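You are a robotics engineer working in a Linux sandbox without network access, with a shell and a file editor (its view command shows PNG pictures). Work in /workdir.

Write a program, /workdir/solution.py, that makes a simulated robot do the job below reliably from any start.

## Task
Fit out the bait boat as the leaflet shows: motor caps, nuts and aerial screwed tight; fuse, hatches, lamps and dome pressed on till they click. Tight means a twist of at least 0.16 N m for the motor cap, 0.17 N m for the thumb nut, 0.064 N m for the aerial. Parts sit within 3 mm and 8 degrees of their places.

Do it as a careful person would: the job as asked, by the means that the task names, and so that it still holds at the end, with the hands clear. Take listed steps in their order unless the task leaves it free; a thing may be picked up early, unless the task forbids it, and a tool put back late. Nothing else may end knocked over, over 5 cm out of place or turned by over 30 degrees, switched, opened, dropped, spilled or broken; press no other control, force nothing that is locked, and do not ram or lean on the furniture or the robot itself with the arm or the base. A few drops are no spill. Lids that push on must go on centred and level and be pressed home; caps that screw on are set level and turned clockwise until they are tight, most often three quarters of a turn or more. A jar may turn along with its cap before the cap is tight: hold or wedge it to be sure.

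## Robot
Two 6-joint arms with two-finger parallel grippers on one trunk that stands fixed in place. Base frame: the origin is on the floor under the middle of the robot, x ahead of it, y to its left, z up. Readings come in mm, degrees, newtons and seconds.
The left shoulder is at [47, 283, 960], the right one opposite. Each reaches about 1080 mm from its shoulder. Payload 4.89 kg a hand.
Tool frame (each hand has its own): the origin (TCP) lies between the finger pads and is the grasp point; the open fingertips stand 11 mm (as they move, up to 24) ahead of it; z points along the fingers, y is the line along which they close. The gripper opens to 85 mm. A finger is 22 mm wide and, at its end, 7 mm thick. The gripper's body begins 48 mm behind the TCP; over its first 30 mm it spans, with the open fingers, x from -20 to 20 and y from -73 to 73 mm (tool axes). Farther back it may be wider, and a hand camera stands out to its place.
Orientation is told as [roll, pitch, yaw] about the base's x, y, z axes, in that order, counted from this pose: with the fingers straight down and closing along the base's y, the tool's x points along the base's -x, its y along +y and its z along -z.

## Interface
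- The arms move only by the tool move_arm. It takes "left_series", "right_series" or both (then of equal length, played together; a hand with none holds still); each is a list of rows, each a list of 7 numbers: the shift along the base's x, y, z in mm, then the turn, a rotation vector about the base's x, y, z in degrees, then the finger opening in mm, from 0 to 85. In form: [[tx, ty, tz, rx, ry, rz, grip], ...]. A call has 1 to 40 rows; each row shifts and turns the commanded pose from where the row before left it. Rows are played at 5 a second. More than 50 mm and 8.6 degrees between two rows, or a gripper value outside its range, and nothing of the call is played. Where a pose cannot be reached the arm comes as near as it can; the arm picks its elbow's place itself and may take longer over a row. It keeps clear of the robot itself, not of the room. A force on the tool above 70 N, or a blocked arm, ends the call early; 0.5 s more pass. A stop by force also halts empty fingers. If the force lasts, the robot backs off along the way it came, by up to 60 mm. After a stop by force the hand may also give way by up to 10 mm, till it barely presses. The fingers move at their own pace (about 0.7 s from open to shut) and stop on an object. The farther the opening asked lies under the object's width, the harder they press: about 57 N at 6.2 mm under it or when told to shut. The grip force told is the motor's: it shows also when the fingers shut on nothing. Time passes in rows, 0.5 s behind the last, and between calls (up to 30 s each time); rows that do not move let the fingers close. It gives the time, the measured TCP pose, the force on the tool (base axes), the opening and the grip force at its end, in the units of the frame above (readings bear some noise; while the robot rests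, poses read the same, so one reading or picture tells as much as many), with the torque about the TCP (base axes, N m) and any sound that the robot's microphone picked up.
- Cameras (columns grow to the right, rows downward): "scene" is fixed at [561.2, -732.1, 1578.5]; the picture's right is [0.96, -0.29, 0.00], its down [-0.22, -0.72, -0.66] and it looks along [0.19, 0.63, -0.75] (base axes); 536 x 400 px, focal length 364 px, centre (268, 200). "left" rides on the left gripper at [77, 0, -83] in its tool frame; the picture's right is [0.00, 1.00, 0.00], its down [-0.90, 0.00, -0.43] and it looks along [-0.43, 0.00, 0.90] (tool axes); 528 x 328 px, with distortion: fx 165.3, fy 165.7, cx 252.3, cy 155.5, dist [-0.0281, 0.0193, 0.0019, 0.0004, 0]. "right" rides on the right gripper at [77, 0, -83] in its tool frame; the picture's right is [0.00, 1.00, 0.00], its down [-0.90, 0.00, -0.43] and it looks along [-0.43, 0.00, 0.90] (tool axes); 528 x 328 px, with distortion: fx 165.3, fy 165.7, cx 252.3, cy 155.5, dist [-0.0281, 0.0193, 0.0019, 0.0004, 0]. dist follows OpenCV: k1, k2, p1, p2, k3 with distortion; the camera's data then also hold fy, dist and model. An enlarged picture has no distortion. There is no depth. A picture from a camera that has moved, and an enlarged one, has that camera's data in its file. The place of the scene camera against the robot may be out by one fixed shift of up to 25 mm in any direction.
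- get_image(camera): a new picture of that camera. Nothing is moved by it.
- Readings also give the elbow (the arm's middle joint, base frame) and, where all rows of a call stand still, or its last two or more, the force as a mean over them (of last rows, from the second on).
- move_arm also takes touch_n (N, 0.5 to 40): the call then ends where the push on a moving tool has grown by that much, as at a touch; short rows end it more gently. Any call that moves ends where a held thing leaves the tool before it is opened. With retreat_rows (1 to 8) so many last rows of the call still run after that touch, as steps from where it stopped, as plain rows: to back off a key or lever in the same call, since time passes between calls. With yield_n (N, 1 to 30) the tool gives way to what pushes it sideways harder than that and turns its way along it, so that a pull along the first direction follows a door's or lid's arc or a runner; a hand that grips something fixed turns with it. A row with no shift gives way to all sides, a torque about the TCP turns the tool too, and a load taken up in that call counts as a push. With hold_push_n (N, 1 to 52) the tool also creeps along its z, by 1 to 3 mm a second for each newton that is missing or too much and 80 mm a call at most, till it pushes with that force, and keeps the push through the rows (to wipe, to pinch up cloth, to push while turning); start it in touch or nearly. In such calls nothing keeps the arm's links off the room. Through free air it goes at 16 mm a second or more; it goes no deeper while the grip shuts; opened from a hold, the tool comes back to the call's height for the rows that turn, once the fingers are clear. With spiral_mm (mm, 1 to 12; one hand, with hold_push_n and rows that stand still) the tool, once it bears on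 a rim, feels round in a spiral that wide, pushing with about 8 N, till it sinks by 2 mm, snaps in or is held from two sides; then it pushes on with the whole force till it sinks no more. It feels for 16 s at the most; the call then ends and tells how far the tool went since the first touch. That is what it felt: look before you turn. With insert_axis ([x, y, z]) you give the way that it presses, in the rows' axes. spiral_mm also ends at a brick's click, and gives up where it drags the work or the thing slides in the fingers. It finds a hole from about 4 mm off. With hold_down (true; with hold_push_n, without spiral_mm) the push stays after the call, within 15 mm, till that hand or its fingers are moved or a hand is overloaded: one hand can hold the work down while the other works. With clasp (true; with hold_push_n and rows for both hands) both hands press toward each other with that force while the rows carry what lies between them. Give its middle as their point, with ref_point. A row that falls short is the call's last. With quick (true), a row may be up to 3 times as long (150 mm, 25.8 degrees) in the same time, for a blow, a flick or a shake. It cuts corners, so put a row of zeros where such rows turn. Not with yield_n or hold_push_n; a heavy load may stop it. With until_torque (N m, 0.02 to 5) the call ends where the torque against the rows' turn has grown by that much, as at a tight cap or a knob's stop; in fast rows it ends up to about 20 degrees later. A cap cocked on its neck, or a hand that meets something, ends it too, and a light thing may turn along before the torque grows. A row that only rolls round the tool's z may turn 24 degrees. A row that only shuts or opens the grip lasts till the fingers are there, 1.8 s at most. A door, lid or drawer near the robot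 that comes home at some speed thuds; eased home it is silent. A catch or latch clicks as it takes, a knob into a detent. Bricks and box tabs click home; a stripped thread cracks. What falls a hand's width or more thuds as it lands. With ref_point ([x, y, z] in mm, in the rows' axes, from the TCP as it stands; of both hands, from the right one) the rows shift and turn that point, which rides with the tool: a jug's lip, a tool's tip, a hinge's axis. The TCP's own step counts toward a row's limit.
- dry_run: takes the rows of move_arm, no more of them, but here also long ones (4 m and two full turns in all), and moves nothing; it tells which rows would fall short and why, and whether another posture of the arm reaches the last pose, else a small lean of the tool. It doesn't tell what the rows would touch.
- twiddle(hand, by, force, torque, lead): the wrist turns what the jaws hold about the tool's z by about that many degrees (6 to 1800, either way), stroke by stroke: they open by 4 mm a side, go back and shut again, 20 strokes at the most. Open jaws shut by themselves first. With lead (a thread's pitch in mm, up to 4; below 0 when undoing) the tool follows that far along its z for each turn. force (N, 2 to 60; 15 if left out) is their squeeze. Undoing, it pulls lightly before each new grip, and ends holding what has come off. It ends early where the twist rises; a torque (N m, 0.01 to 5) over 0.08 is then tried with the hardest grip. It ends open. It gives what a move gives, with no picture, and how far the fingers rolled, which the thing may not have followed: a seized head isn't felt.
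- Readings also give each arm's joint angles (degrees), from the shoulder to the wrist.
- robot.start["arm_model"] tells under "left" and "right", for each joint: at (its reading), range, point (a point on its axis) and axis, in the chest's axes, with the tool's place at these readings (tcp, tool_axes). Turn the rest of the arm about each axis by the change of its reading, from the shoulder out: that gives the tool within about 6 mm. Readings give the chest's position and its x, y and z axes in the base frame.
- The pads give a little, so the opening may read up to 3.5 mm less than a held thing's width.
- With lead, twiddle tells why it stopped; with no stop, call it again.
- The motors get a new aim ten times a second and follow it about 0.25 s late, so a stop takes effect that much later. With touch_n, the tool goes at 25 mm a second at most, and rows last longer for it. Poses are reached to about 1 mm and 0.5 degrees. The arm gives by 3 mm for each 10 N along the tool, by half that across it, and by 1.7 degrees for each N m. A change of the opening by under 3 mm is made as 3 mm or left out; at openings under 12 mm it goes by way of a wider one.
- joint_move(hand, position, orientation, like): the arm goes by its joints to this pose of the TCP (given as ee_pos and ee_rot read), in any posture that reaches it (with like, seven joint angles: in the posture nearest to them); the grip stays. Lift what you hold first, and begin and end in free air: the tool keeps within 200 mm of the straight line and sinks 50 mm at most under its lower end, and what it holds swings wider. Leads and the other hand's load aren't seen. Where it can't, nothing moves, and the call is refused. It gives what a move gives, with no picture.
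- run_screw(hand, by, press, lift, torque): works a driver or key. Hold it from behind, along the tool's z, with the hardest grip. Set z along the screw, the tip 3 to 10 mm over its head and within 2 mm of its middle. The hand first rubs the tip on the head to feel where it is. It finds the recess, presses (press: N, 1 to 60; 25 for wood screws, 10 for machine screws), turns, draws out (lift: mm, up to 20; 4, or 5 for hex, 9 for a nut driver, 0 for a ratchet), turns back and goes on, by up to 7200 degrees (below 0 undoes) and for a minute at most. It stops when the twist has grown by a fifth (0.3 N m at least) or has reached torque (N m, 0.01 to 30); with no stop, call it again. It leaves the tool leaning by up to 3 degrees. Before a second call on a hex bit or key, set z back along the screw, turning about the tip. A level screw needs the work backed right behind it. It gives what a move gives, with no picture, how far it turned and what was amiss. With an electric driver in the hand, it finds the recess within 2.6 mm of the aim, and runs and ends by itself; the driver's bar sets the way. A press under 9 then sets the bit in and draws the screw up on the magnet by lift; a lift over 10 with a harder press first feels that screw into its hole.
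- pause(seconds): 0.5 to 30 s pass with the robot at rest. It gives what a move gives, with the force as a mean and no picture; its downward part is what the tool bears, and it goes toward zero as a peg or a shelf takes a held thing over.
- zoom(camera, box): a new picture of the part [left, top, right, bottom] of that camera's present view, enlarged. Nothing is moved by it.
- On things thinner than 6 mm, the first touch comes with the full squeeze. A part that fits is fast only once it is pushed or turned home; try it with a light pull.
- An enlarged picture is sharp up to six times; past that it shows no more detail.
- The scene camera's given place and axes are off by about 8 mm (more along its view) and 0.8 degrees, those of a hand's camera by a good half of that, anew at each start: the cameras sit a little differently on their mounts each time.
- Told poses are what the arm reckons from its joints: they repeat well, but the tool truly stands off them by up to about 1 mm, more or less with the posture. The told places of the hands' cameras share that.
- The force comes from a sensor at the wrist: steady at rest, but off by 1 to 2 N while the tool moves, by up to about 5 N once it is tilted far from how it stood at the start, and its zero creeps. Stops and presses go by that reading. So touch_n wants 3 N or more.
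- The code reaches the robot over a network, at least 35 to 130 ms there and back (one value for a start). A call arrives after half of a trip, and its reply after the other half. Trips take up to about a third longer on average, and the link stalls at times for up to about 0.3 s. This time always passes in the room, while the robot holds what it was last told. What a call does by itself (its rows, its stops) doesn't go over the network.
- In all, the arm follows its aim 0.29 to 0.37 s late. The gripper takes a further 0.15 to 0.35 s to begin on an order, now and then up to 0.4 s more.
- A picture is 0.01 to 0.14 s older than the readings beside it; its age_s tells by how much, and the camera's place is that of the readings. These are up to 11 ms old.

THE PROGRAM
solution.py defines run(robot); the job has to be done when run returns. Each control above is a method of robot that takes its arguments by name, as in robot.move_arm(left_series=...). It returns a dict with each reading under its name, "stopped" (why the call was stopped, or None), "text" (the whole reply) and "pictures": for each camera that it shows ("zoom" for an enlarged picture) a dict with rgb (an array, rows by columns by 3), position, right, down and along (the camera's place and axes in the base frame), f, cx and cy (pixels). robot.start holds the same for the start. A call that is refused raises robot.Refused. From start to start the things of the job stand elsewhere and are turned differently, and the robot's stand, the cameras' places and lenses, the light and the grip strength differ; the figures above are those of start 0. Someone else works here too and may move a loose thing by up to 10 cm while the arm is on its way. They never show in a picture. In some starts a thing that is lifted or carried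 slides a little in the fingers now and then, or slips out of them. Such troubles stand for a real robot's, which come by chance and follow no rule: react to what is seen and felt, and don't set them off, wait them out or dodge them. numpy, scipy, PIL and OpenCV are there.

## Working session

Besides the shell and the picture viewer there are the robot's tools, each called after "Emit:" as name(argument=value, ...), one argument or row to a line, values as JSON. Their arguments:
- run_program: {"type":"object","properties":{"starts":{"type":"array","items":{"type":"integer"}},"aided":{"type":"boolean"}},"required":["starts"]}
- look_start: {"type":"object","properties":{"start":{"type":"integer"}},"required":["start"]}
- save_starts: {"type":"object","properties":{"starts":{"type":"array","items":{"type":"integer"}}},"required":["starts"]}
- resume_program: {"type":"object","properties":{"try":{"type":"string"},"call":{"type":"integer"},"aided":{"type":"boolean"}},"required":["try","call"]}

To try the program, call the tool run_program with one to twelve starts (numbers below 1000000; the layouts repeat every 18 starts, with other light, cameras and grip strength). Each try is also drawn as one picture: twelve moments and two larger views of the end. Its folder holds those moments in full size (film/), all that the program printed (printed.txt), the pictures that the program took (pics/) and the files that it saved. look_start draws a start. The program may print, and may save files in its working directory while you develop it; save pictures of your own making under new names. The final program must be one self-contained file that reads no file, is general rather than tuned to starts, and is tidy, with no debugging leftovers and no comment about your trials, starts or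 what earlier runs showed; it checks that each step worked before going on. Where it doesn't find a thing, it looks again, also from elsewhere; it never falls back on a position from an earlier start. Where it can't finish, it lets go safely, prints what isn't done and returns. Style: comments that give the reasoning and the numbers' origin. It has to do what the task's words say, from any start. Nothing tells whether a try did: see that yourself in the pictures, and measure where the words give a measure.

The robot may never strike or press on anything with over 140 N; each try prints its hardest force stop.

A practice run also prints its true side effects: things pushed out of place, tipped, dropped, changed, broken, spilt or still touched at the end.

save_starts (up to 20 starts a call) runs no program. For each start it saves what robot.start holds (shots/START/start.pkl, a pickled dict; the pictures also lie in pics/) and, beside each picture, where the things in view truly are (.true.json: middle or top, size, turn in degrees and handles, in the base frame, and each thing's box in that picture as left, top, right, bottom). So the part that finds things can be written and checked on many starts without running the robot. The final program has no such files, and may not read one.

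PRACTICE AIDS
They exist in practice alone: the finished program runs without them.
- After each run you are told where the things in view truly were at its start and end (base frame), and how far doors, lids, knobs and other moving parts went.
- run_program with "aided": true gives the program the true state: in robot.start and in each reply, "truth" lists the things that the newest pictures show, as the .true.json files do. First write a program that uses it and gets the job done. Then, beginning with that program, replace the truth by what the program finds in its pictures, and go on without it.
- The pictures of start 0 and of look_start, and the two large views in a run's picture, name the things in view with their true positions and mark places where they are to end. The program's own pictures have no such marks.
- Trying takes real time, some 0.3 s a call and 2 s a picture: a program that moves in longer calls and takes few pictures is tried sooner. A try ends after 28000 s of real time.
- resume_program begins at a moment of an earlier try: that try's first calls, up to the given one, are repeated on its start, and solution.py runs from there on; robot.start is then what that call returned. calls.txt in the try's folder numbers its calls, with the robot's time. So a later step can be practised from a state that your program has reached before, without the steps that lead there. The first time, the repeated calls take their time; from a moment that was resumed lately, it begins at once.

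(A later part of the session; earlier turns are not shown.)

```bash
cd /workdir && sed -n 420,880p solution.py
```

```text
        self.name, self.colour, self.solids, self.count = name, colour, solids, count
        self.rests, self.pinches, self.floor = rests, pinches, floor
        self.is_round, self.clicks, self.tight, self.proud, self.lead = is_round, clicks, tight, proud, lead
        self.points = np.vstack([solid.points for solid in solids])
        self.size = np.ptp(self.points, axis=0)
        self.middle = self.points.min(0) + self.size / 2
        self.top = np.array([self.size[0] / 2 if solids[0].hollow else 0, 0, self.points[:, 2].max()])  # to press on
        self.skin = skin(solids, max(6.0, self.size.max() / 25))
        self.spins = np.array([rz(a) for a in range(0, 360, 15 if is_round else 180)])  # all look alike
        self.turned_over = pose(self.middle) @ UPSIDE_DOWN @ pose(-self.middle)

    def resting(self, rest, at, level, turn=0.0):
        """Its pose when it lies in that way on that level, with its middle over the point at."""
        T = rz(turn) @ rest
        return shifted(T, [*(at[:2] - apply(T, self.middle)[:2]), level - apply(T, self.points)[:, 2].min()])

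    def turns(self, rest):
        """The turns about the vertical that look different when it lies in that way."""
        upright = abs(rest[2, 2]) > 0.9
        if upright and self.is_round:
            return [0]
        step = np.clip(700 / self.size.max(), 4, 18)  # its ends move by 6 mm
        return np.arange(0, 180 if upright else 360, step)


class Thing:
    def __init__(self, kind, where):
        self.kind, self.pose = kind, where
        self.seat = None  # its pose on the hull, once it is there
        self.fast = False  # whether it has clicked there, or is screwed tight
        self.turned = 0.0  # how far it has been screwed since it was set on

    @property
    def middle(self):
        return apply(self.pose, self.kind.middle)


def flats(size, axes):
    return [("xyz".index(axis), (0, 0, size[2] / 2), size) for axis in axes]


def waist(diameter, low, high):
    """A cylinder touches the pads along a line; a strip of 6 mm stands for it."""
    return [(1, (0, 0, (low + high) / 2), (6, diameter, high - low))]


def ring(outer, inner, z, colour, ground, at=(0, 0)):
    return [lathe([(outer, z)], colour, at), lathe([(inner, z + 0.01)], ground, at)]


def lid(length, width, height, colour, rounding):
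    """A rounded box with the crease round its top, which is easily taken for the outline if left out."""
    inset = 0.29 * rounding
    return [block(length, width, 0, height, colour, rounding=rounding),
            block(length - 2 * inset, width - 2 * inset, height - inset, height - inset, colour)]


def moved(T, solid):
    return Solid(apply(T, solid.points), solid.colour, solid.outline)


def lamp(colour):
    solids = [lathe([(10.7, 0), (10.7, 11.3)], "black"),
              lathe([(10.8, 11.3), (10.4, 22.4), (8, 26.5), (4.2, 28.1), (0.5, 28.8)], colour)]
    return Kind(colour + " lamp", colour, solids, 1, (ON_END, UPRIGHT), waist(21.3, 0, 22), 2.5,
                is_round=True, clicks=True, proud=1.5)


def handle_end(side):
    return [block(56, 24, 0, 8, "black", at=(86 * side, 0)), lathe([(3.6, 8.01)], None, (102 * side, 0)),
            lathe([(4.7, 8), (4.7, 53)], "black", (65 * side, 0)),
            Solid([(side * (x + dx), y, z + dz) for x, z in ((65, 52), (40, 66)) for y in (-4, 4)
                   for dx, dz in ((3, 3.6), (-3, -3.6))], "black", outline=False)]


MOTOR = Kind("motor", "yellow",
             [lathe([(14, 0), (14, 14)]), lathe([(14, 14), (14, 40)], "yellow"),
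              lathe([(14, 40), (14, 49)], outline=False), lathe([(14, 49), (14, 54), (13, 55)], "black"),
              lathe([(4, 55.1)], "brass")],
             2, ANY_END, waist(28, 0, 54), 43, is_round=True)
CAP = Kind("motor cap", "black",
           [lathe([(22.85, 0), (23, 3), (23, 23.2), (21.1, 29)], "black"), lathe([(21.1, 29.01)], "black")],
           2, ANY_END, waist(45.3, 0, 27), 8, is_round=True, tight=0.16, proud=4, lead=2.5)
BATTERY = Kind("battery", "blue", [block(85, 34, 0, 52, "blue", rounding=2.8), block(60, 18, 52.1, 52.1, "white")],
               2, ANY_FACE, flats((85, 34, 52), "yz"), 39)
HATCH = Kind("battery hatch", "black", lid(106.2, 54.3, 25, "black", 2.4),
             2, ANY_FACE, flats((106, 54, 25), "yz"), 5, clicks=True, proud=1.3)
FUSE = Kind("fuse", "orange", [block(8.9, 28.2, 0, 19.5, "orange", rounding=0.4),
                               *(block(1, 8, -12, 0, at=(0, y)) for y in (-6.8, 6.8))],
            1, (ON_END, ON_SIDE, UPSIDE_DOWN), flats((9, 29, 19.5), "xy"), 4, clicks=True, proud=3.2)
RECEIVER = Kind("receiver", "grey",
                [Solid([*block(26, 33.6, 2.5, 32, rounding=0.7).points, *block(21.4, 29, 0, 0).points], "grey")],
                1, ANY_FACE, flats((26, 34, 32), "xyz"), 19)
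BOW_HATCH = Kind("bow hatch", "olive", lid(72.1, 56, 26, "olive", 2.3),
                 1, ANY_FACE, flats((72, 56, 26), "xyz"), 5, clicks=True, proud=2)
HOPPER = Kind("hopper", "grey",
              [Solid([*block(96, 51.4, 50, 56, rounding=2).points, *block(92, 47, 0, 6, rounding=2).points],
                     "grey", hollow=True), block(92, 49, 56.1, 56.1)],
              1, ANY_FACE, flats((96, 51.4, 56), "yz"), 38)
HANDLE = Kind("handle", "black", [*handle_end(1), *handle_end(-1),
                                  moved(pose((0, 0, 66), (0, 90, 0)), lathe([(9, -40), (9, 40)], "black"))],
              1, (UPRIGHT, rx(87)),  # by its bar; toppled, by a post
              [(1, (0, 0, 66), (80, 18, 6)), *((0, (x, 0, 27), (9.4, 6, 26)) for x in (-65, 65))], 54)
NUT = Kind("thumb nut", "brass", [lathe([(12.1, 0), (12, 11)], "brass"), lathe([(3.8, 11.01)])],
           2, (UPRIGHT, ON_END), waist(24.4, 0, 11), 2.5, is_round=True, tight=0.17, proud=5.7, lead=1)
LAMPS = {colour: lamp(colour) for colour in ("white", "green", "red")}
AERIAL = Kind("aerial", "black",
              [lathe([(8.3, 0), (8.3, 13)], "brass"), lathe([(8.9, 13), (8.8, 25), (4.3, 29)], "black"),
               lathe([(4.3, 29), (3.4, 112)], "black"), lathe([(4.3, 112), (4.3, 121)], "black")],
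              1, (UPRIGHT, ry(92.5)), waist(7.8, 30, 112), 50, is_round=True, tight=0.064, proud=3, lead=1)
DOME = Kind("dome", "cream", [lathe([(19.1, 0), (19.1, 8.3), (18.5, 13), (14.2, 18.5), (8, 20.5)], "cream")],
            1, ANY_END, waist(37.6, 0, 8.3), 1.5, is_round=True, clicks=True, proud=2.5)
BLOCK = Kind("block", "pine", [block(90, 50, 0, 16, "pine", rounding=0.5)])
# Large things first: once found, they can't be taken for smaller ones of the same colour.
KIT = [HANDLE, HATCH, HOPPER, BATTERY, BLOCK, AERIAL, BOW_HATCH, CAP, DOME, MOTOR, RECEIVER, FUSE,
       *LAMPS.values(), NUT]

DECK_HEIGHT = 92.0
DECK_EDGE = [(x, y * side) for side in (1, -1) for x, y in
             [(-190, 95), (-187, 102), (-180, 105), (125, 105), (175, 85.7), (215, 51.8), (241, 7)]]
LAMP_POSTS = {"white": (-168, 0), "green": (100, -74), "red": (100, 74)}


def hull_body():
    body = [(x * wide, y * wide ** 2, z) for x, y in DECK_EDGE for wide, z in ((1, -0.1), (1.006, -40), (0.95, -85))]
    shaft = lathe([(13.4, 0), (13.4, 21)], outline=False)
    return [Solid(body, "olive", outline=False), Solid([(x, y, 0) for x, y in DECK_EDGE], "olive"),
            *(moved(pose((-185, y, -58), (0, -90, 0)), shaft) for y in (-50, 50))]


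def deck_fittings():
    solids = [block(98, 54, 0.01, 0.01), block(27.5, 35.6, 0.01, 0.01, at=(152.1, 0)),  # wells: hopper, receiver
              block(65, 49, 0, 3.9, at=(165, 0), hollow=True),  # the bow hatch's coaming
              lathe([(8.9, 0), (8.9, 6.8), (8, 7.8)], "black", (-165, -74)),  # posts: dome, aerial
              lathe([(2.8, 0), (2.8, 8.6), (2, 9.6)], "brass", (-168, 74))]
    for colour, at in LAMP_POSTS.items():
        solids += ring(14.6, 11.3, 0.01, colour, "olive", at) + [lathe([(6, 0), (6, 8.2), (4.8, 9.7)], None, at)]
    for side in (1, -1):
        solids += [lathe([(10.65, 0), (10.65, 11), (10, 12)], "black", (102 * side, 0)),  # the handle's boss and stud
                   lathe([(2.9, 12), (2.9, 30.5), (1.9, 32)], None, (102 * side, 0)),
                   lathe([(18.55, 0), (18.55, 8.1), (17.5, 9.1)], "black", (-110, 66 * side)),  # a motor's neck
                   block(99, 47, 0, 3.8, "black", (0, 73 * side)),  # a battery's coaming
                   block(4.4, 32, 0.01, 0.01, "orange", (184 + 3.9 * side, 0))]  # the fuse's holder
    return solids


DECK_FITTINGS = deck_fittings()
HULL = Kind("hull", "olive", hull_body() + DECK_FITTINGS)
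# The leaflet is an A3 sheet on a stand that leans back by 30 degrees; its origin is under its front edge.
LEAFLET = Kind("leaflet", "white",
               [Solid([(x, y, z) for y in (-212, 212) for x, z in ((0, 0), (151, 262))], "white"),
                Solid([(x, y, z) for y in (-214, 214) for x, z in ((1, 0), (152, 262), (240, 0))], outline=False)])

# The leaflet's steps in their order: each part and where its origin ends, in the hull's frame.
STEPS = [(MOTOR, (-110, 66, -30.5)), (MOTOR, (-110, -66, -30.5)), (CAP, (-110, 66, 0.3)), (CAP, (-110, -66, 0.3)),
         (BATTERY, (0, 73, -32)), (BATTERY, (0, -73, -32)), (HATCH, (0, 73, 0)), (HATCH, (0, -73, 0)),
         (FUSE, (184, 0, 1.5)), (RECEIVER, (152.1, 0, -12)), (BOW_HATCH, (165, 0, 0)), (HOPPER, (0, 0, -34)),
         (HANDLE, (0, 0, 12)), (NUT, (-102, 0, 19.7)), (NUT, (102, 0, 19.7)),
         *((LAMPS[colour], (*at, 0)) for colour, at in LAMP_POSTS.items()),
         (AERIAL, (-168, 74, 0)), (DOME, (-165, -74, 0))]


# ----------------------------------------------------------------------------------------------
# The gripper, in the tool's frame.
# ----------------------------------------------------------------------------------------------
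CAMERA_IN_TOOL = pose((77, 0, -84)) @ ry(-25.45) @ rz(90)  # as told; the true mount is measured


@functools.lru_cache(None)
def fingers_as_seen(opening):
    """The pads as they look, a little shorter and rounder than they feel, and what is behind them."""
    tip, inner, r = fingertip(opening) - 1.65, opening / 2, 4.86
    edge = [(s * (10.94 - r + r * np.cos(a)), tip - r + r * np.sin(a))
            for s in (-1, 1) for a in np.radians([0, 22, 45, 68, 90])] + [(-10.94, tip - 37.4), (10.94, tip - 37.4)]
    solids = []
    for s in (-1, 1):
        solids += [Solid([(x, s * (inner + y), z) for x, z in edge for y in (0, 6.6)]),
                   Solid([(10.95, s * (inner + y), tip - z) for y in (1.5, 6.6) for z in (r, 37.4)]),
                   block(18, 7, tip - 42, tip - 5, at=(0, s * (inner + 10)), outline=False)]
    return solids + links(opening)


def links(opening):
    """The knuckles and the links from them to the palm."""
    tip, inner = fingertip(opening), opening / 2
    inside = [(13, -77), (6, -70), (inner + 3, tip - 42), (inner + 15, tip - 42)]
    outside = [(inner + 10, tip - 41), (inner + 32, tip - 41), (inner + 32, tip - 55), (69, -64), (69, -90), (30, -90)]
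    return [Solid([(x, s * y, z) for x in (-half, half) for y, z in shape], outline=False)
            for s in (-1, 1) for half, shape in ((19.5, inside), (14.5, outside))]


@functools.lru_cache(None)
def hand_points(opening):
    """Points on the fingers, close together, and on the rest of the hand, for finding what it would meet."""
    tip, inner = fingertip(opening), opening / 2
    fingers = [solid for s in (-1, 1) for solid in (block(22, 7, tip - 38, tip, at=(0, s * (inner + 3.5))),
                                                    block(18, 7, tip - 42, tip - 5, at=(0, s * (inner + 10))))]
    rest = [block(40, 70, -95, -63), lathe([(38, -92), (40, -170)], sides=16),
            block(35, 26, -116, -83, at=(81.5, 0)), block(40, 26, -130, -110, at=(50, 0)),  # camera and bracket
            block(22, 26, -120, -83, at=(-44, 0))]
    close, coarse = skin(fingers + links(opening), 7), skin(rest + links(opening), 11)
    return close[close[:, 2] > tip - 52], coarse[coarse[:, 2] < tip - 56]


# ----------------------------------------------------------------------------------------------
# Finding things by colour and silhouette.
# ----------------------------------------------------------------------------------------------
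# Light and colour cast differ, so colours are told against the bench's wood in the same picture:
# the logarithms of brightness, of red over green and of blue over green, each with its spread.
COLOURS = {
    "wood": [((0, 0, 0), (0.16, 0.035, 0.05)), ((-0.45, 0, 0), (0.3, 0.04, 0.06))],  # lit, shaded
    "olive": [((-0.3, -0.2, -0.07), (0.35, 0.045, 0.1))],
    "black": [((-0.8, -0.16, 0.2), (0.42, 0.06, 0.09))],
    "grey": [((-0.05, -0.15, 0.24), (0.33, 0.05, 0.06))],
    "white": [((0.62, -0.17, 0.23), (0.2, 0.035, 0.05))],
    "cream": [((0.47, -0.11, 0.1), (0.22, 0.035, 0.05))],
    "pine": [((0.38, -0.02, 0), (0.14, 0.035, 0.05))],
    "brass": [((-0.4, 0.1, -0.55), (0.4, 0.07, 0.17)), ((0.4, 0.03, -0.35), (0.25, 0.08, 0.2))],  # dull, in glare
    "yellow": [((-0.4, 0.04, -0.87), (0.33, 0.06, 0.28))],
    "orange": [((-0.13, 0.46, -0.7), (0.25, 0.1, 0.25)), ((0.45, 0.2, -0.05), (0.25, 0.1, 0.15))],
    "red": [((-0.4, 0.95, 0.12), (0.3, 0.27, 0.12))],
    "green": [((-0.4, -1.05, -0.5), (0.3, 0.28, 0.16))],
    "blue": [((-0.4, -0.48, 0.76), (0.37, 0.14, 0.13))],
}
COLOUR_NAMES = list(COLOURS)


def colour_values(rgb):
    r, g, b = np.moveaxis(np.log(rgb + 10), -1, 0)  # the 10 tames the grain of dark pixels
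    return np.stack([(r + g + b) / 3, r - g, b - g], -1)


def wood_colour(rgb):
    """The colour values of the brown pixels, or None if they are too few to be the bench."""
    red, green, blue = np.moveaxis(rgb, -1, 0)
    brown = (red > 1.08 * green) & (red > 1.4 * blue) & (red < 2.4 * blue)
    return np.median(colour_values(rgb[brown]), 0) if brown.mean() > 0.2 else None


def paint(view, solids, T, canvas, values, corner=(0, 0)):
    """Fill the solids' silhouettes with these values, the higher over the lower."""
    in_camera = inv(view.camera) @ T
    for i in np.argsort([apply(T, solid.points)[:, 2].max() for solid in solids], kind="stable"):
        seen = before_camera(apply(in_camera, solids[i].points))
        if len(seen) > 2:
            shape = cv2.convexHull(np.round((view.pixels(seen) - corner) * 8).astype(np.int32))
            cv2.fillConvexPoly(canvas, shape, values[i], shift=3)


class Plan(View):
    """A picture redrawn as if its camera looked straight down, with cell mm to a pixel at a level.

    For each colour it holds evidence from -1 to 1, which is 0 where the picture shows nothing.
    """

    def __init__(self, view, middle, reach, level, cell):
        steps = np.arange(-reach, reach, cell)
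        x, y = np.meshgrid(middle[0] + steps, middle[1] - steps)
        seen = apply(inv(view.camera), np.stack([x, y, np.full_like(x, level)], -1))
        pixels = view.pixels(seen).astype(np.float32)
        blur = 0.4 * cell * view.f / np.linalg.norm(view.eye - [*middle[:2], level])
        rgb = cv2.remap(cv2.GaussianBlur(view.rgb, (0, 0), blur), pixels, None, cv2.INTER_LINEAR)
        centre = np.array([view.eye[0] - x[0, 0], y[0, 0] - view.eye[1]]) / cell
        super().__init__(rgb, pose(view.eye) @ rx(180), (view.eye[2] - level) / cell, centre)
        self.cell = cell
        free = np.ones(view.rgb.shape[:2], np.float32)
        for solids, in_camera in view.in_the_way:
            paint(view, solids, view.camera @ in_camera, free, [0] * len(solids))
        self.known = cv2.remap(free, pixels, None, cv2.INTER_NEAREST) * (seen[..., 2] > 20)
        values = colour_values(rgb) - view.wood
        likely = np.array([sum(np.exp(-0.5 * (((values - mean) / spread) ** 2).sum(-1)) for mean, spread in shades)
                           for shades in COLOURS.values()])
        rival = np.array([likely[1:].max(0)] + [likely[0]] * (len(likely) - 1))  # wood against all, all against wood
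        self.colours = (2 * likely / (likely + rival + 0.02) - 1).astype(np.float32)

    def blank(self, solids, T):
        """Take what these solids cover as explained."""
        paint(self, solids, T, self.known, [0] * len(solids))

    def evidence(self, colour, window=np.s_[:, :]):
        return self.colours[COLOUR_NAMES.index(colour)][window] * self.known[window]

    def shows(self, kind, T):
        """The share of the thing at T that lies in the picture, with nothing known in the way."""
        pixels = self.project(apply(T, kind.skin))
        column, row = np.clip(pixels, 0, self.size - 1).astype(int).T
        return float(np.mean(self.known[row, column] * self.inside(pixels)))

    def guesses(self, kind, rests, level, ground):
        """The best pose of the kind, with its score, at each of the largest patches of its colour."""
        blur = np.median(kind.size) / 4 / self.cell
        patches = cv2.GaussianBlur(np.maximum(self.evidence(kind.colour), 0), (0, 0), blur)
        # The floor beside the bench is grey and the grass green: a patch counts only with ground near it.
        on_ground = cv2.erode((self.evidence(ground) > 0).astype(np.uint8), np.ones((3, 3)))
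        patches *= cv2.distanceTransform(1 - on_ground, cv2.DIST_L2, 3) * self.cell < 12 + np.median(kind.size) / 2
        found = []
        for _ in range(2 * kind.count + 4):
            row, column = np.unravel_index(patches.argmax(), patches.shape)
            if patches[row, column] < 0.06:
                break
            cv2.circle(patches, (int(column), int(row)), int(0.5 * kind.size.max() / self.cell + 2 * blur), 0, -1)
            at = self.on_level((column, row), level + kind.size.min() / 2)
            found += [max((self.match(kind, kind.resting(rest, at, level, turn), ground, 8 + 0.45 * kind.size.max())
                           for turn in kind.turns(rest)), key=first) for rest in rests]
        return found

    def match(self, kind, T, ground, slack=0):
        """How well (1 at best) the thing shows at T, shifted by up to slack mm; and the best pose.

        Its silhouette should have its colours and not the ground's, and a halo round it the ground's.
        """
        pixels = np.clip(self.project(apply(T, kind.points)), -self.size, 2 * self.size)
        corner = np.floor(pixels.min(0)).astype(int) - 5
        width, height = np.ceil(pixels.max(0)).astype(int) + 6 - corner
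        n = int(slack / self.cell)
        low, high = corner - n, corner + [width, height] + n
        (x0, y0), (x1, y1) = np.clip(low, 0, self.size), np.clip(high, 0, self.size)
        labels = np.zeros((height, width), np.uint8)
        names = list(dict.fromkeys(solid.colour for solid in kind.solids))
        paint(self, kind.solids, T, labels, [1 + names.index(solid.colour) for solid in kind.solids], corner)
        if x1 <= x0 or y1 <= y0 or not labels.any():
            return 0.0, T
        body = (labels > 0).astype(np.float32)
        halo = cv2.dilate(body, np.ones((7, 7))) - cv2.dilate(body, np.ones((3, 3)))
        coloured = {name: (labels == k + 1).astype(np.float32) for k, name in enumerate(names) if name}
        area = sum(part.sum() for part in coloured.values()) + 1e-6
        weights = {name: 0.4 * part / area for name, part in coloured.items()}
        weights[ground] = weights.get(ground, 0) + 0.35 * halo / (halo.sum() + 1e-6) - 0.25 * body / body.sum()
        score = 0
        for name, weight in weights.items():
            seen = np.zeros((high - low)[::-1], np.float32)
            seen[y0 - low[1]:y1 - low[1], x0 - low[0]:x1 - low[0]] = self.evidence(name, np.s_[y0:y1, x0:x1])
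            score = score + cv2.matchTemplate(seen, weight.astype(np.float32), cv2.TM_CCORR)
        row, column = np.unravel_index(score.argmax(), score.shape)
        scale = (self.eye[2] - apply(T, kind.middle)[2]) / self.f
        return float(score.max()), shifted(T, [scale * (column - n), scale * (n - row), 0])


def support(plans, kind, T, ground):
    """The thing's score at T over all the plans that show some of it."""
    showing = [(plan, share) for plan in plans if (share := plan.shows(kind, T)) > 0.3]
    return sum(plan.match(kind, T, ground, 3)[0] for plan, _ in showing) / max(1, sum(share for _, share in showing))


def guess_hull(view, middle, level):
    """The hull's rough pose, with its score."""
    plan = Plan(view, middle, 550, level, 5)
    return max((plan.match(HULL, pose((*middle[:2], level), (0, 0, turn)), "wood", 300)
                for turn in range(0, 360, 5)), key=first)


def guess_leaflet(views, hull, level):
    """The pose behind the hull at which the sheet is bright in the views, and the bench round it is not."""
    across, up = (g.ravel() for g in np.meshgrid(np.linspace(-200, 200, 11), (12, 60, 150, 250)))
    sheet = apply(ry(30), np.c_[0 * up, across, up])
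    beside = apply(ry(30), [(0, y, z) for y in (-227, 227) for z in (15, 40, 70, 100, 150, 200)])
    points = np.vstack([sheet, beside, [(-15, y, 0) for y in np.linspace(-200, 200, 22)]])
    signs = np.where(np.arange(len(points)) < len(sheet), 1, -1)
    poses = np.array([pose((hull[0, 3] + x, hull[1, 3] + y, level), (0, 0, turn))
                      for x in range(130, 480, 10) for y in range(-300, 301, 15) for turn in range(-30, 31, 3)])
    spots = carried(poses, points)
    score = 0
    for view in views:
        values = colour_values(view.rgb) - view.wood
        paper = ((values[..., 0] > 0.2) & (values[..., 2] > 0.12)).astype(np.float32)
        paper = cv2.morphologyEx(paper, cv2.MORPH_CLOSE, np.ones((15, 15))) * 2 - 1
        pixels = view.project(spots)
        column, row = np.moveaxis(np.clip(pixels, 0, view.size - 1).astype(int), -1, 0)
        score = score + (paper[row, column] * view.inside(pixels)) @ signs
    return poses[score.argmax()]


def nudged(T, about, x):
    """T, turned about a point by the rotation vector x[3:] and shifted by x[:3], in base axes."""
    return pose(about + x[:3], x[3:]) @ pose(-about) @ T


class Bench:
    """What is known to lie on the bench and on the hull."""

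    def __init__(self, hull):
        self.hull = Thing(HULL, hull)
        self.hull_seen = True
        self.things = [self.hull]
        self.level = hull[2, 3] - DECK_HEIGHT
        self.extent = np.zeros((0, 2))  # points on which things have stood
        self.last_up = {}  # for each kind that was lost: which way was up in its own frame
        self.shunned = []  # (hand, tool pose) where the present step has gone wrong

    def loose(self, kind):
        return [thing for thing in self.things if thing.kind is kind and thing.seat is None]

    def missing(self, kind):
        return kind.count - sum(thing.kind is kind for thing in self.things)

    def is_aboard(self, point):
        return (np.abs(apply(inv(self.hull.pose), point) - HULL.middle) < HULL.size / 2 + 10)[:2].all()

    def forget(self, thing, last_pose=None):
        self.things.remove(thing)
        self.last_up[thing.kind] = (thing.pose if last_pose is None else last_pose)[2, :3]

    def move_hull(self, T):
        self.hull.pose = T
        for thing in self.things:
            if thing.seat is not None:
                thing.pose = T @ thing.seat

    def settle(self, views, kind, T, spread, itself=None, method=seek):
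        """Lay the kind's outline on the views' edges.  Returns its pose and the share that lies on them."""
        middle = apply(T, kind.middle)
        near = [thing for thing in self.things if thing is not itself
                and np.linalg.norm(thing.middle - middle) < 80 + (thing.kind.size.max() + kind.size.max()) / 2]
        views = [view for view in views if view.inside(view.project(apply(T, kind.skin))).any()]
        screens = [view.in_the_way + [(thing.kind.solids, inv(view.camera) @ thing.pose) for thing in near]
                   for view in views]
        x, share = method(lambda x: [(view, kind.solids, inv(view.camera) @ nudged(T, middle, x), hiding)
                                     for view, hiding in zip(views, screens)], spread)
        return nudged(T, middle, x), share

    def locate_hull(self, views, spread=(4, 4, 1, 0.3, 0.3, 1.5)):
        """The hull lies loose in its chocks, so it is measured anew before each use, with what is fast on it."""
        hull = pose((*self.hull.pose[:2, 3], self.level + DECK_HEIGHT), (0, 0, heading(self.hull.pose[:3, 0])))
        aboard = [thing for thing in self.things if thing.seat is not None]

        def scene(x):
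            items = []
            for view in views:
                T = inv(view.camera) @ hull @ pose(x[:3], x[3:])
                screens = [*view.in_the_way, (HULL.solids, T)]
                screens += [(thing.kind.solids, T @ thing.seat) for thing in aboard]
                items += [(view, HULL.solids, T, screens)]
                items += [(view, thing.kind.solids, T @ thing.seat, screens) for thing in aboard if thing.fast]
            return items

        x, share = seek(scene, spread)
        self.hull_seen = share > 0.55
        if self.hull_seen:
            self.move_hull(hull @ pose(x[:3], x[3:]))
        return self.hull_seen

    def review(self, view, wanted=None):
        """Correct the places of the loose things that the view shows well, and forget those that are gone."""
        plan = self.plans([view], self.level, but=self.things)[0]
        for thing in [thing for thing in self.things if thing.kind in KIT and thing.seat is None]:
            kind = thing.kind
            if thing is not wanted and self.unhidden(view.eye, thing) * plan.shows(kind, thing.pose) < 0.85:
                continue
            spread = (4, 4, 0, 0, 0, 0 if kind.is_round and abs(thing.pose[2, 2]) > 0.9 else 5)
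            T, share = self.settle([view], kind, thing.pose, spread, thing)
            if share < 0.8:  # shifted along itself, a long thing still fits with its sides; its colour tells
                guess = plan.match(kind, thing.pose, "wood", 25)[1]
                T, share = max((T, share), self.settle([view], kind, guess, spread, thing), key=lambda found: found[1])
            score = support([plan], kind, T, "wood")
            if share > (0.55 if thing is wanted else 0.7):
                thing.pose = T
            elif thing is wanted or score < 0.1:
                self.forget(thing)

    def unhidden(self, eye, thing):
        """The share of the thing's upper half that no other thing hides from the eye."""
```

```bash
cd /workdir && sed -n 880,1340p solution.py
```

```text
        """The share of the thing's upper half that no other thing hides from the eye."""
        points = apply(thing.pose, thing.kind.skin)
        points = points[points[:, 2] >= thing.middle[2] + (0 if thing.seat is None else 0.3 * thing.kind.size[2])][::3]
        hidden = np.zeros(len(points), bool)
        for other in self.things:
            for solid in other.kind.solids if other is not thing else ():
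                hidden |= solid.hides(apply(inv(other.pose), eye), apply(inv(other.pose), points))
        return 1 - hidden.mean()

    def plans(self, views, level, but=()):
        plans = [Plan(view, view.on_level(view.size / 2, level), 1.2 * (view.eye[2] - level), level + 12,
                      np.clip((view.eye[2] - level) / 165, 1.2, 2.5)) for view in views]
        for plan, thing in itertools.product(plans, self.things):
            if thing not in but:
                plan.blank(thing.kind.solids, thing.pose)
        return plans

    def has_moved(self, view, thing):
        """Whether the thing's colour shows clearly better a good way off its pose."""
        plan = self.plans([view], self.level, but=[thing])[0]
        here, there = (plan.match(thing.kind, thing.pose, "wood", slack)[0] for slack in (6, 70))
        return there > here + 0.1

    def lying_level(self, views, kind, guesses):
        """The guesses that differ, laid on the views' edges: (pose, share)."""
        tried = []
        for _, T in guesses:
            if not any(np.abs(T - other)[:3, 3].max() < 5 and T[2, :3] @ other[2, :3] > 0.9 for other, _ in tried):
                tried.append(self.settle(views, kind, T, (4, 4, 0, 0, 0, 8), method=fit))
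        return tried

    def lying_askew(self, views, plans, kind, near, ground):
        """The like for a thing that may be propped on another, which takes views from several sides."""
        def placed(T, slack):
            """T with its score, shifted to where the rays through its best matches meet, but not into the bench."""
            middle, weights, pulls = apply(T, kind.middle), 0.01 * np.eye(3), np.zeros(3)
            for plan in plans:
                score, matched = plan.match(kind, T, ground, slack)
                ray = unit(apply(matched, kind.middle) - plan.eye)
                across = max(score, 0) * (np.eye(3) - np.outer(ray, ray))
                weights, pulls = weights + across, pulls + across @ (plan.eye - middle)
            T = shifted(T, np.linalg.solve(weights, pulls))
            T = shifted(T, max(self.level - apply(T, kind.points)[:, 2].min(), 0) * UP)
            return sum(plan.match(kind, T, ground, 2)[0] for plan in plans), T

        chance = np.random.default_rng(0)
        guesses = [placed(pose(near, turn) @ pose(-kind.middle), 15 + 0.3 * kind.size.max())
                   for turn in Rotation.random(400, chance).as_rotvec(degrees=True)]
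        for count, scatter in ((12, 12), (4, 6)):
            guesses = [max((placed(nudged(T, apply(T, kind.middle), np.r_[0, 0, 0, turn]), 8)
                            for turn in chance.normal(0, scatter, (12, 3))), key=first)
                       for _, T in sorted(guesses, key=first)[-count:]]
        tried = [self.settle(views, kind, T @ over, (2, 2, 3, 5, 5, 5))
                 for _, T in guesses for over in (UPRIGHT, kind.turned_over)]
        return [(T, 0.88 * share) for T, share in tried]  # a discount for their greater freedom

    def adopt(self, plans, kind, tried, ground, least):
        """Add the best of these poses while one of the kind is missing, down to that rating."""
        # Most parts have the same outline upside down; they are likelier to lie as they last did.
        up = self.last_up.get(kind, kind.rests[0][2, :3])
        while self.missing(kind) > 0:
            rated = [(support(plans, kind, T, ground) * share ** 2 * (0.75 + 0.25 * T[2, :3] @ up), share, T)
                     for T, share in tried if share > 0.6]
            if not rated or max(rated, key=first)[0] < least:
                break
            thing = Thing(kind, max(rated, key=first)[2])
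            self.things.append(thing)
            tried = [(T, share) for T, share in tried if np.linalg.norm(apply(T, kind.middle) - thing.middle) > 20]
            for plan in plans:
                plan.blank(kind.solids, thing.pose)

    def find_aerial_on_block(self, views):
        """It stands 25 mm from the middle of the block, toward either end."""
        for stand in self.loose(BLOCK):
            T, share = max((self.settle(views, AERIAL, stand.pose @ pose((x, 0, 16)), (3, 3, 0, 0, 0, 0))
                            for x in (-25, 25)), key=lambda found: found[1])
            if share > 0.55:
                self.things.append(Thing(AERIAL, T))

    def surfaces(self, views, fallen):
        """The plans, level and colour of the bench; and of the deck, if something has fallen and is missing still."""
        yield self.plans(views, self.level), self.level, "wood"
        if fallen and any(map(self.missing, KIT)):
            plans = self.plans(views, self.hull.pose[2, 3], but=[self.hull])
            for plan in plans:
                plan.blank(DECK_FITTINGS, self.hull.pose)
            yield plans, self.hull.pose[2, 3], "olive"

    def search(self, views, fallen, closely=False):
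        """Look through the views for all that is missing.  What has fallen may lie any way, so it must show very
        well; otherwise its likeliest places are returned, to be looked at closely from several sides."""
        doubts = []
        for plans, level, ground in self.surfaces(views, fallen):
            for kind in KIT:
                if kind is AERIAL and self.missing(kind):
                    self.find_aerial_on_block(views)
                if not self.missing(kind):
                    continue
                rests = kind.rests if fallen else kind.rests[:1]
                guesses = [(score, T) for plan in plans for score, T in plan.guesses(kind, rests, level, ground)
                           if score > 0.15 and (level == self.level or self.is_aboard(apply(T, kind.middle)))]
                guesses = sorted(guesses, key=first, reverse=True)[:8 * kind.count + 4 * len(rests)]
                tried = self.lying_level(views, kind, guesses)
                self.adopt(plans, kind, tried, ground, 0.45 if fallen else 0.1)
                if guesses and fallen and self.missing(kind):
                    near = apply(guesses[0][1], kind.middle)
                    doubts.append((guesses[0][0], near))
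                    if closely:
                        self.adopt(plans, kind, tried + self.lying_askew(views, plans, kind, near, ground), ground, 0.2)
                        self.adopt(plans, kind, tried, ground, 0.1)
        points = np.vstack([apply(thing.pose, thing.kind.points) for thing in self.things])
        self.extent = np.vstack([self.extent, points[points[:, 2] < self.level + 10, :2]])
        return [near for _, near in sorted(doubts, key=first, reverse=True)]


# ----------------------------------------------------------------------------------------------
# Planning: where the hand has room, how to take a part, and by which way it gets to its seat.
# ----------------------------------------------------------------------------------------------
def widened(heights, cells):
    return cv2.dilate(heights, cv2.getStructuringElement(cv2.MORPH_ELLIPSE, (2 * cells + 1, 2 * cells + 1)))


class Relief:
    """The height of whatever stands on the bench, on a 2 mm grid."""

    CELL = 2.0

    def __init__(self, bench, but=None, snug=False):
        self.level, self.shunned = bench.level, bench.shunned
        self.corner = bench.hull.pose[:2, 3] - [600, 900]
        self.height = np.full((600, 900), bench.level, np.float32)
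        for thing in bench.things:
            for solid in thing.kind.solids:
                if thing is not but and not solid.flat:
                    self.add(solid, thing.pose)
        # The same with everything 2, 4 and 10 mm wider: for the fingers, the rest of the hand, and travel.
        self.near, self.mid, self.wide = (widened(self.height, cells - snug) for cells in (1, 2, 5))
        # The lowest place for the arm's axes: its wrist and forearm are 39 mm in radius, 54 at the corners.
        coarse = np.max([self.height[i::3, j::3] for i in range(3) for j in range(3)], 0)
        ball = [widened(coarse, cells) + np.sqrt(57 ** 2 - (6 * cells - 9) ** 2) for cells in (3, 5, 7, 9)]
        self.for_arm = np.max(ball, 0).repeat(3, 0).repeat(3, 1)

    def cells(self, points):
        cells = np.round((points[..., :2] - self.corner) / self.CELL).astype(int)
        return np.moveaxis(np.clip(cells, 0, np.array(self.height.shape) - 1), -1, 0)

    def add(self, solid, T):
        i, j = self.cells(apply(T, solid.points))
        window = np.s_[i.min():i.max() + 1, j.min():j.max() + 1]
        spots = np.moveaxis(np.mgrid[window], 0, -1) * self.CELL + self.corner
        planes = solid.planes @ inv(T)
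        rise = np.where(np.abs(planes[:, 2]) < 1e-3, 1e-3, planes[:, 2])
        z = -(spots @ planes[:, :2].T + planes[:, 3]) / rise
        top, bottom = z[..., rise > 0].min(-1), z[..., rise < 0].max(-1)
        self.height[window] = np.maximum(self.height[window], np.where(top >= bottom, top, 0))

    def gap(self, points, heights):
        """The least height of the points over the relief, for each set of points."""
        i, j = self.cells(points)
        return (points[..., 2] - heights[i, j]).min(-1)

    def arm_gap(self, hand, tools):
        return self.gap(Posture(hand, tools).bones, self.for_arm)

    def room(self, hand, tools, opening):
        """By how much the hand could sink from these poses; fingers may come nearer to things than the rest."""
        fingers, rest = hand_points(round(min(opening, 85)))
        return np.minimum.reduce([self.gap(carried(tools, fingers), self.near) - 0.4,
                                  self.gap(carried(tools, rest), self.mid) - 2,
                                  self.arm_gap(hand, tools) - 3])

    def headroom(self, hand, tools, points):
        """The room for travel, which stays 60 mm over the bench in case something was moved there unseen."""
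        spots = carried(tools, points)
        return min(self.gap(spots, self.wide).min(), spots[..., 2].min() - self.level - 60,
                   self.arm_gap(hand, tools).min() - 10)

    def ease(self, hand, tools, width, stroke=0):
        """What it costs to hold that width at each tool pose and turn it by a stroke; infinite if it can't be."""
        cost = np.full(len(tools), np.inf)
        posture = Posture(hand, tools)
        can = posture.reaches(6)
        strokes = [(turn, width + 9) for turn in range(0, stroke + 1, 15) if stroke]
        for turn, opening in [(0, width + 5), (0, width), *strokes]:
            if can.any():
                turned = tools[can] @ rz(turn)
                can[can] = Posture(hand, turned).easy & (self.room(hand, turned, opening) >= 0)
        if can.any():
            leaning = np.degrees(np.arccos(np.clip(-tools[can, 2, 2], -1, 1)))
            cost[can] = ((leaning / 25) ** 2 + leaning / 30 + np.maximum(30 - posture.spare[can], 0) / 20
                         + np.maximum(np.abs(posture.roll[can]) - 120, 0) / 100
                         + sum(price * (self.room(hand, tools[can], width + extra) < 0)
                               for extra, price in ((9, 3), (16, 0.7), (26, 0.3)))
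                         + 0.7 * (self.gap(carried(tools[can], hand_points(round(width))[1]), self.wide) < 8))
        for name, T in self.shunned:
            same_way = (tools[:, :3, :3] * T[:3, :3]).sum((1, 2)) > 1 + 2 * np.cos(np.radians(20))
            cost += 4 * ((name == hand) & same_way & (np.linalg.norm(tools[:, :2, 3] - T[:2, 3], axis=1) < 50))
        return cost

    def widest(self, hand, tool, width, extras):
        """The first of these openings beyond the width for which the fingers have room at the pose, or None."""
        return next((width + extra for extra in extras if self.room(hand, tool[None], width + extra)[0] >= -1), None)


Bite = collections.namedtuple("Bite", "tool width cost")  # the tool's pose in the part's frame
# pick is the tool's pose and target the part's; with no bite, the part is slid there.
Move = collections.namedtuple("Move", "cost hand bite pick target to_seat")


def footing(kind, T):
    """For a part that rests at T: its upward direction, and the lowest level that the pads may reach along it."""
    up = T[2, :3].round(3)
    return tuple(up), round((kind.points @ up).min() + 1.5, 1)


def seat_footing(kind):
    return (0, 0, 1), kind.floor


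@functools.lru_cache(None)
def bites(kind, *footings):
    """The ways to take the part that suit all these footings: within 60 degrees of straight down, and as
    deep as they allow."""
    found = []
    ups = np.array([up for up, _ in footings], float)
    for (axis, middle, size), angle in itertools.product(kind.pinches, range(0, 360, 15)):
        closing, width = np.eye(3)[axis], size[axis]
        along = pose(turn=angle * closing)[:3, :3] @ np.eye(3)[axis - 1]
        across = np.cross(closing, along)
        if np.abs(ups @ closing).max() > 0.4 or (ups @ along).max() > -0.45:
            continue
        offsets = np.arange(-40, 40.1, 0.5) + across @ middle
        tips = offsets[:, None] * across + (closing @ middle) * closing
        # The part may enter 34 mm between the pads; a thin rod goes on between the links.
        within = np.abs(kind.skin @ across - offsets[:, None]) < 21
        depths = np.where(within, kind.skin @ along, np.inf).min(1) + (34 if kind.size[axis] > 20 else 74)
        for up, (_, floor) in zip(ups, footings):
            corner = 11 * abs(across @ up) + (width / 2 + 7) * abs(closing @ up)
            depths = np.minimum(depths, (tips @ up - corner - floor) / -(along @ up))
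        steps = [[0] if k == axis else (np.arange(round(size[k])) + 0.5) - round(size[k]) / 2 for k in range(3)]
        face = np.array(list(itertools.product(*steps))) + middle  # one point to the square millimetre
        behind = depths[:, None] - face @ along
        # A pad is 22 by 37 mm, but it holds only with what lies 1.5 mm inside its rounded rim.
        under = (np.abs(face @ across - offsets[:, None]) < 9.5) & (behind > 1.5) & (behind < 35.5)
        area = under.sum(1)
        centres = under @ face / np.maximum(area, 1)[:, None]
        lever = np.linalg.norm(np.cross(centres - middle, ups[-1]), axis=1)
        hold = np.minimum(np.sqrt(area), 16) - 0.3 * lever - 0.05 * np.abs(centres @ across - offsets)
        k = hold.argmax()
        if np.sqrt(area[k]) > 3.5:
            tool = pose(tips[k] + (depths[k] - fingertip(width)) * along)
            tool[:3, :3] = np.c_[across, closing, along]
            found += [Bite(tool @ rz(turn), width, 0.4 * max(10 - hold[k], 0)) for turn in (0, 180)]
    return found


@functools.lru_cache(None)
def rough_bites(kind, rest_footing, draw):
    """Grips from all sides, leaning any way and off the middle, for a part that lies too close to something
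    or too far off.  The pads aren't square to it, so they only serve to move it to a better spot.

    Draw 0 is a regular set.  Further draws are scattered round it, and take the part nearer to its top.
    """
    up, floor = np.array(rest_footing[0]), rest_footing[1]
    flat = np.linalg.svd([up])[2]
    level = pose()
    level[:3, :3] = np.c_[flat[1], np.cross(unit(up), flat[1]), unit(up)]
    _, middle, size = kind.pinches[0]
    leans = [(0, 0), *itertools.product((10, 20, 28, 36), range(0, 360, 30))]
    wishes = np.array([(*leaning, turn, offset, 0.0) for leaning in leans
                       for turn in range(0, 360, 15) for offset in (0, -7, 7)])
    if draw:
        higher = max(np.abs(up) @ size / 2 - 6, 0)
        wishes += np.random.default_rng(draw).uniform((-6, -15, -7, -2, 0), (8, 15, 7, 2, higher), wishes.shape)
    found = []
    for by, toward, turn, offset, higher in wishes:
        tool = shifted(level @ rz(toward) @ ry(by) @ rz(turn - toward) @ FINGERS_DOWN, middle + higher * up)
        x, y, z = apply(inv(tool), kind.skin).T
        between = y[(np.abs(x - offset) < 21) & (z < 8)]
        width = np.ceil(np.ptp(between) / 3) * 3
        if width < 72:
            # The tips go 4 mm past that point; where the floor forbids it, they must at least come level with it.
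            tip = fingertip(width)
            tool = tool @ pose((offset, (between.min() + between.max()) / 2, 4 - tip))
            corners = apply(tool, [(x, side * (width / 2 + 7), tip) for x in (-11, 11) for side in (-1, 1)])
            short = max(floor - 0.5 - (corners @ up).min(), 0) / -(tool[:3, 2] @ up)
            askew = min(abs(width - size[axis]) for axis, _, size in kind.pinches)
            cost = 5 + askew / 3 + abs(offset) / 7 + short / 2 + higher / 8 + 8 * abs(tool[:3, 1] @ up)
            if short < 4.5:
                found.append(Bite(tool @ pose((0, 0, -short)), width, cost))
    return found


@functools.lru_cache(None)
def fingertip_poses():
    """Poses of the shut fingers, leaning any way, with the lowest part of their rounded tips on the origin.
    They lie close together, since the hand fits between tall things only within a few degrees."""
    leans = [(0, 0), *itertools.product(range(10, 43, 2), range(0, 360, 6))]
    leaning = np.array([rz(toward) @ ry(by) @ rz(-toward) for by, toward in leans])
    tools = (leaning[:, None] @ [rz(turn) @ FINGERS_DOWN for turn in range(0, 360, 8)]).reshape(-1, 4, 4)
    corners = carried(tools, np.array([(x, y, fingertip(0) - 2) for x in (-7, 7) for y in (-6, 6)]))
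    nearness = np.exp(-corners[..., 2:])
    tools[:, :3, 3] = -(nearness * corners).sum(1) / nearness.sum(1)
    return tools


class Planner:
    """Chooses the hand and the grip that take one thing to its seat."""

    def __init__(self, bench, thing, seat):
        self.bench, self.thing, self.kind = bench, thing, thing.kind
        self.relief = Relief(bench, but=thing)
        self.seats = bench.hull.pose @ seat @ self.kind.spins
        self.as_it_lies, self.footing = shifted(thing.pose, -thing.pose[:3, 3]), footing(self.kind, thing.pose)

    def alike(self, T):
        """A round part that stands on an end can be taken from any side."""
        return T @ self.kind.spins if self.kind.is_round and abs(T[2, 2]) > 0.9 else T[None]

    def at_seat(self, hand, bite):
        """The cost of each turn of the seat.  The camera should be inboard, where it sees much of the hull."""
        tools = self.seats @ bite.tool
        upright = bite.tool[2, 2] < -0.99
        cost = self.relief.ease(hand, tools, bite.width, 60 if self.kind.tight and upright else 0)
        eyes = (tools @ CAMERA_IN_TOOL)[:, :2, 3]
        return (cost + np.linalg.norm(eyes - self.bench.hull.pose[:2, 3], axis=1) / 300
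                + (2 if self.kind.tight and not upright else 0))

    def pickings(self, target_footing):
        """Each way to take the thing that also suits that footing."""
        for hand, bite in itertools.product(SIDE, bites(self.kind, self.footing, target_footing)):
            tools = self.alike(self.thing.pose) @ bite.tool
            cost = self.relief.ease(hand, tools, bite.width) + bite.cost
            if np.isfinite(cost.min()):
                yield Move(cost.min(), hand, bite, tools[cost.argmin()], None, False)

    def rough_pickings(self, draw):
        """The few easiest rough ones.  After the first draw they need only just fit, since the hand comes
        down ready to stop at a touch."""
        relief, found = Relief(self.bench, but=self.thing, snug=draw > 0), []
        choice = sorted(rough_bites(self.kind, self.footing, draw), key=lambda bite: bite.width)
        for width, group in itertools.groupby(choice, lambda bite: bite.width):
            group = list(group)
            tools = self.thing.pose @ np.array([bite.tool for bite in group])
            for hand in SIDE:
                cost = relief.ease(hand, tools, width) + [bite.cost for bite in group]
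                found += [Move(cost[k], hand, group[k], tools[k], None, False)
                          for k in np.argsort(cost)[:3] if np.isfinite(cost[k])]
        return sorted(found, key=first)[:8]

    def direct(self):
        for move in self.pickings(seat_footing(self.kind)):
            cost = move.cost + self.at_seat(move.hand, move.bite)
            if np.isfinite(cost.min()):
                yield move._replace(cost=cost.min(), target=self.seats[cost.argmin()], to_seat=True)

    def free(self, poses, margin):
        """Which of the poses on the bench leave that margin round the thing.  All between things is bench."""
        edges = ConvexHull(self.bench.extent).equations
        points = carried(poses.reshape(-1, 4, 4), self.kind.skin)
        points[..., 2] = self.bench.level
        return ((self.relief.gap(points, widened(self.relief.height, margin // 2)) > -1)
                & ((points[..., :2] @ edges[:, :2].T + edges[:, 2]).max((1, 2)) < 0)).reshape(poses.shape[:-2])

    def by_bench(self, rest, pickings, margin=14):
        """For each picking, the best spot on the bench from which either hand can take the part on to its seat."""
        if not pickings:
            return
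        spots = self.bench.hull.pose[:2, 3] + [(x, y) for x in (-190, -165, -140, -90, -30, 30, 90, 150)
                                               for y in range(-420, 421, 35)]
        poses = np.array([[self.kind.resting(rest, spot, self.bench.level, turn) for turn in range(0, 360, 30)]
                          for spot in spots])
        free = self.free(poses, margin)
        if not free.any():
            return
        lying, rest_footing = poses[free], footing(self.kind, rest)
        onward = np.full(len(lying), np.inf)
        for hand, bite in itertools.product(SIDE, bites(self.kind, rest_footing, seat_footing(self.kind))):
            seat_cost = self.at_seat(hand, bite).min() + bite.cost
            if seat_cost < onward.max():
                onward = np.minimum(onward, self.relief.ease(hand, lying @ bite.tool, bite.width) + seat_cost)
        if np.isinf(onward).all():  # then it needs room to be tipped once more
            for other in (footing(self.kind, other) for other in self.kind.rests):
                if bites(self.kind, other, seat_footing(self.kind)) and np.dot(other[0], rest_footing[0]) < 0.5:
                    for hand, bite in itertools.product(SIDE, bites(self.kind, rest_footing, other)):
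                        onward = np.minimum(onward, self.relief.ease(hand, lying @ bite.tool, bite.width) + 30)
        cost = np.full(free.shape, np.inf)
        cost[free] = onward
        if len(self.alike(rest)) > 1:
            cost[:] = cost.min(1, keepdims=True)
        # With no way on from anywhere, a spot near the seat is at least a step toward it.
        onward = np.minimum(cost[free], 50) + np.linalg.norm(lying[:, :3, 3] - self.seats[0, :3, 3], axis=1) / 500
        for move in pickings:
            cost = move.cost + self.relief.ease(move.hand, lying @ move.bite.tool, move.bite.width) + onward + 3
            if np.isfinite(cost.min()):
                yield move._replace(cost=cost.min(), target=lying[cost.argmin()])

    def slides(self):
        """Straight ways on which the shut fingertips can draw the thing by its top to where the pads can take it."""
        kind, relief = self.kind, Relief(self.bench, but=self.thing, snug=True)
        points = apply(self.thing.pose, kind.points)
        height = points[:, 2].max() - self.bench.level
        if height > 1.2 * np.ptp(points[:, :2], axis=0).min():  # it would topple
            return
        shifts = np.array([[pose(far * rz(a)[:3, 0]) for far in range(0, 301, 15)] for a in range(0, 360, 10)])
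        lying = shifts @ self.thing.pose
        free = self.free(lying, 6).cumprod(1) > 0
        ends = np.array([self.alike(T) for T in lying[free]]).reshape(-1, 4, 4)
        onward = np.full(free.shape, np.inf)
        for hand, bite in itertools.product(SIDE, bites(kind, self.footing)) if free.any() else ():
            cost = self.relief.ease(hand, ends @ bite.tool, bite.width).reshape(free.sum(), -1).min(1) + bite.cost
            onward[free] = np.minimum(onward[free], cost)
        onward = np.maximum(onward[:, 1:], onward[:, :-1])  # it may fall a little short
        tools = shifted(fingertip_poses(), (*self.thing.middle[:2], self.bench.level + height))
        for hand in SIDE:
            at_start = relief.ease(hand, tools, 0)
            for tool in tools[np.argsort(at_start)[:min(np.isfinite(at_start).sum(), 20)]]:
                cost = np.full(free.shape, np.inf)
                cost[free] = relief.ease(hand, shifts[free] @ tool, 0)
                cost = (np.maximum.accumulate(cost, 1)[:, 1:] + onward + np.arange(onward.shape[1]) / 5
                        + (self.relief.room(hand, tool[None], 0)[0] < 2))
                if np.isfinite(cost.min()):
                    yield Move(cost.min(), hand, None, tool, lying[:, 1:][cost == cost.min()][0], False)

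    def best(self, at_work):
        """The easiest move, or None.  It is a little easier to go on with the hand that is at work."""
        def rating(move):
            return move.cost + (move.hand != at_work)

        moves = list(self.direct())
        for rest in self.kind.rests:
            if abs(rest[2, 2] + 1) > 0.1 and min(map(rating, moves), default=np.inf) > 17:
                moves += self.by_bench(rest, list(self.pickings(footing(self.kind, rest))))
        for draw in range(5):
            if not moves or (draw == 0 and min(map(rating, moves)) > 22):
                moves += self.by_bench(self.as_it_lies, self.rough_pickings(draw))
        return min(moves or self.slides(), key=rating, default=None)


def way_out(bench, thing, seat, steps_before):
    """A move to a roomy spot, if the parts of those steps would leave hardly any grip on the thing."""
    def planner_among(things):
        later = copy.copy(bench)
        later.things = things + [Thing(kind, bench.hull.pose @ pose(at)) for kind, at in steps_before]
        return Planner(later, thing, seat)

    now = Planner(bench, thing, seat)
    then = planner_among([other for other in bench.things if other.seat is not None or other.kind not in KIT])
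    if any(then.pickings(now.footing)):
        return None
    pickings, left = list(now.pickings(now.footing)) + now.rough_pickings(0), then.rough_pickings(0)
    if len(left) >= np.clip(len(pickings), 1, 5):
        return None
    moves = list(planner_among(bench.things).by_bench(now.as_it_lies, pickings, margin=28))
    return min(moves or now.slides(), key=first, default=None)


def screw_grip(bench, thing, at_work):
    """The upright grip on a part on its thread that allows the longest stroke: (cost, hand, tool, width, stroke)."""
    relief, kind = Relief(bench, but=thing), thing.kind
    bite = min(bites(kind, seat_footing(kind)), key=lambda bite: bite.tool[2, 2])
```

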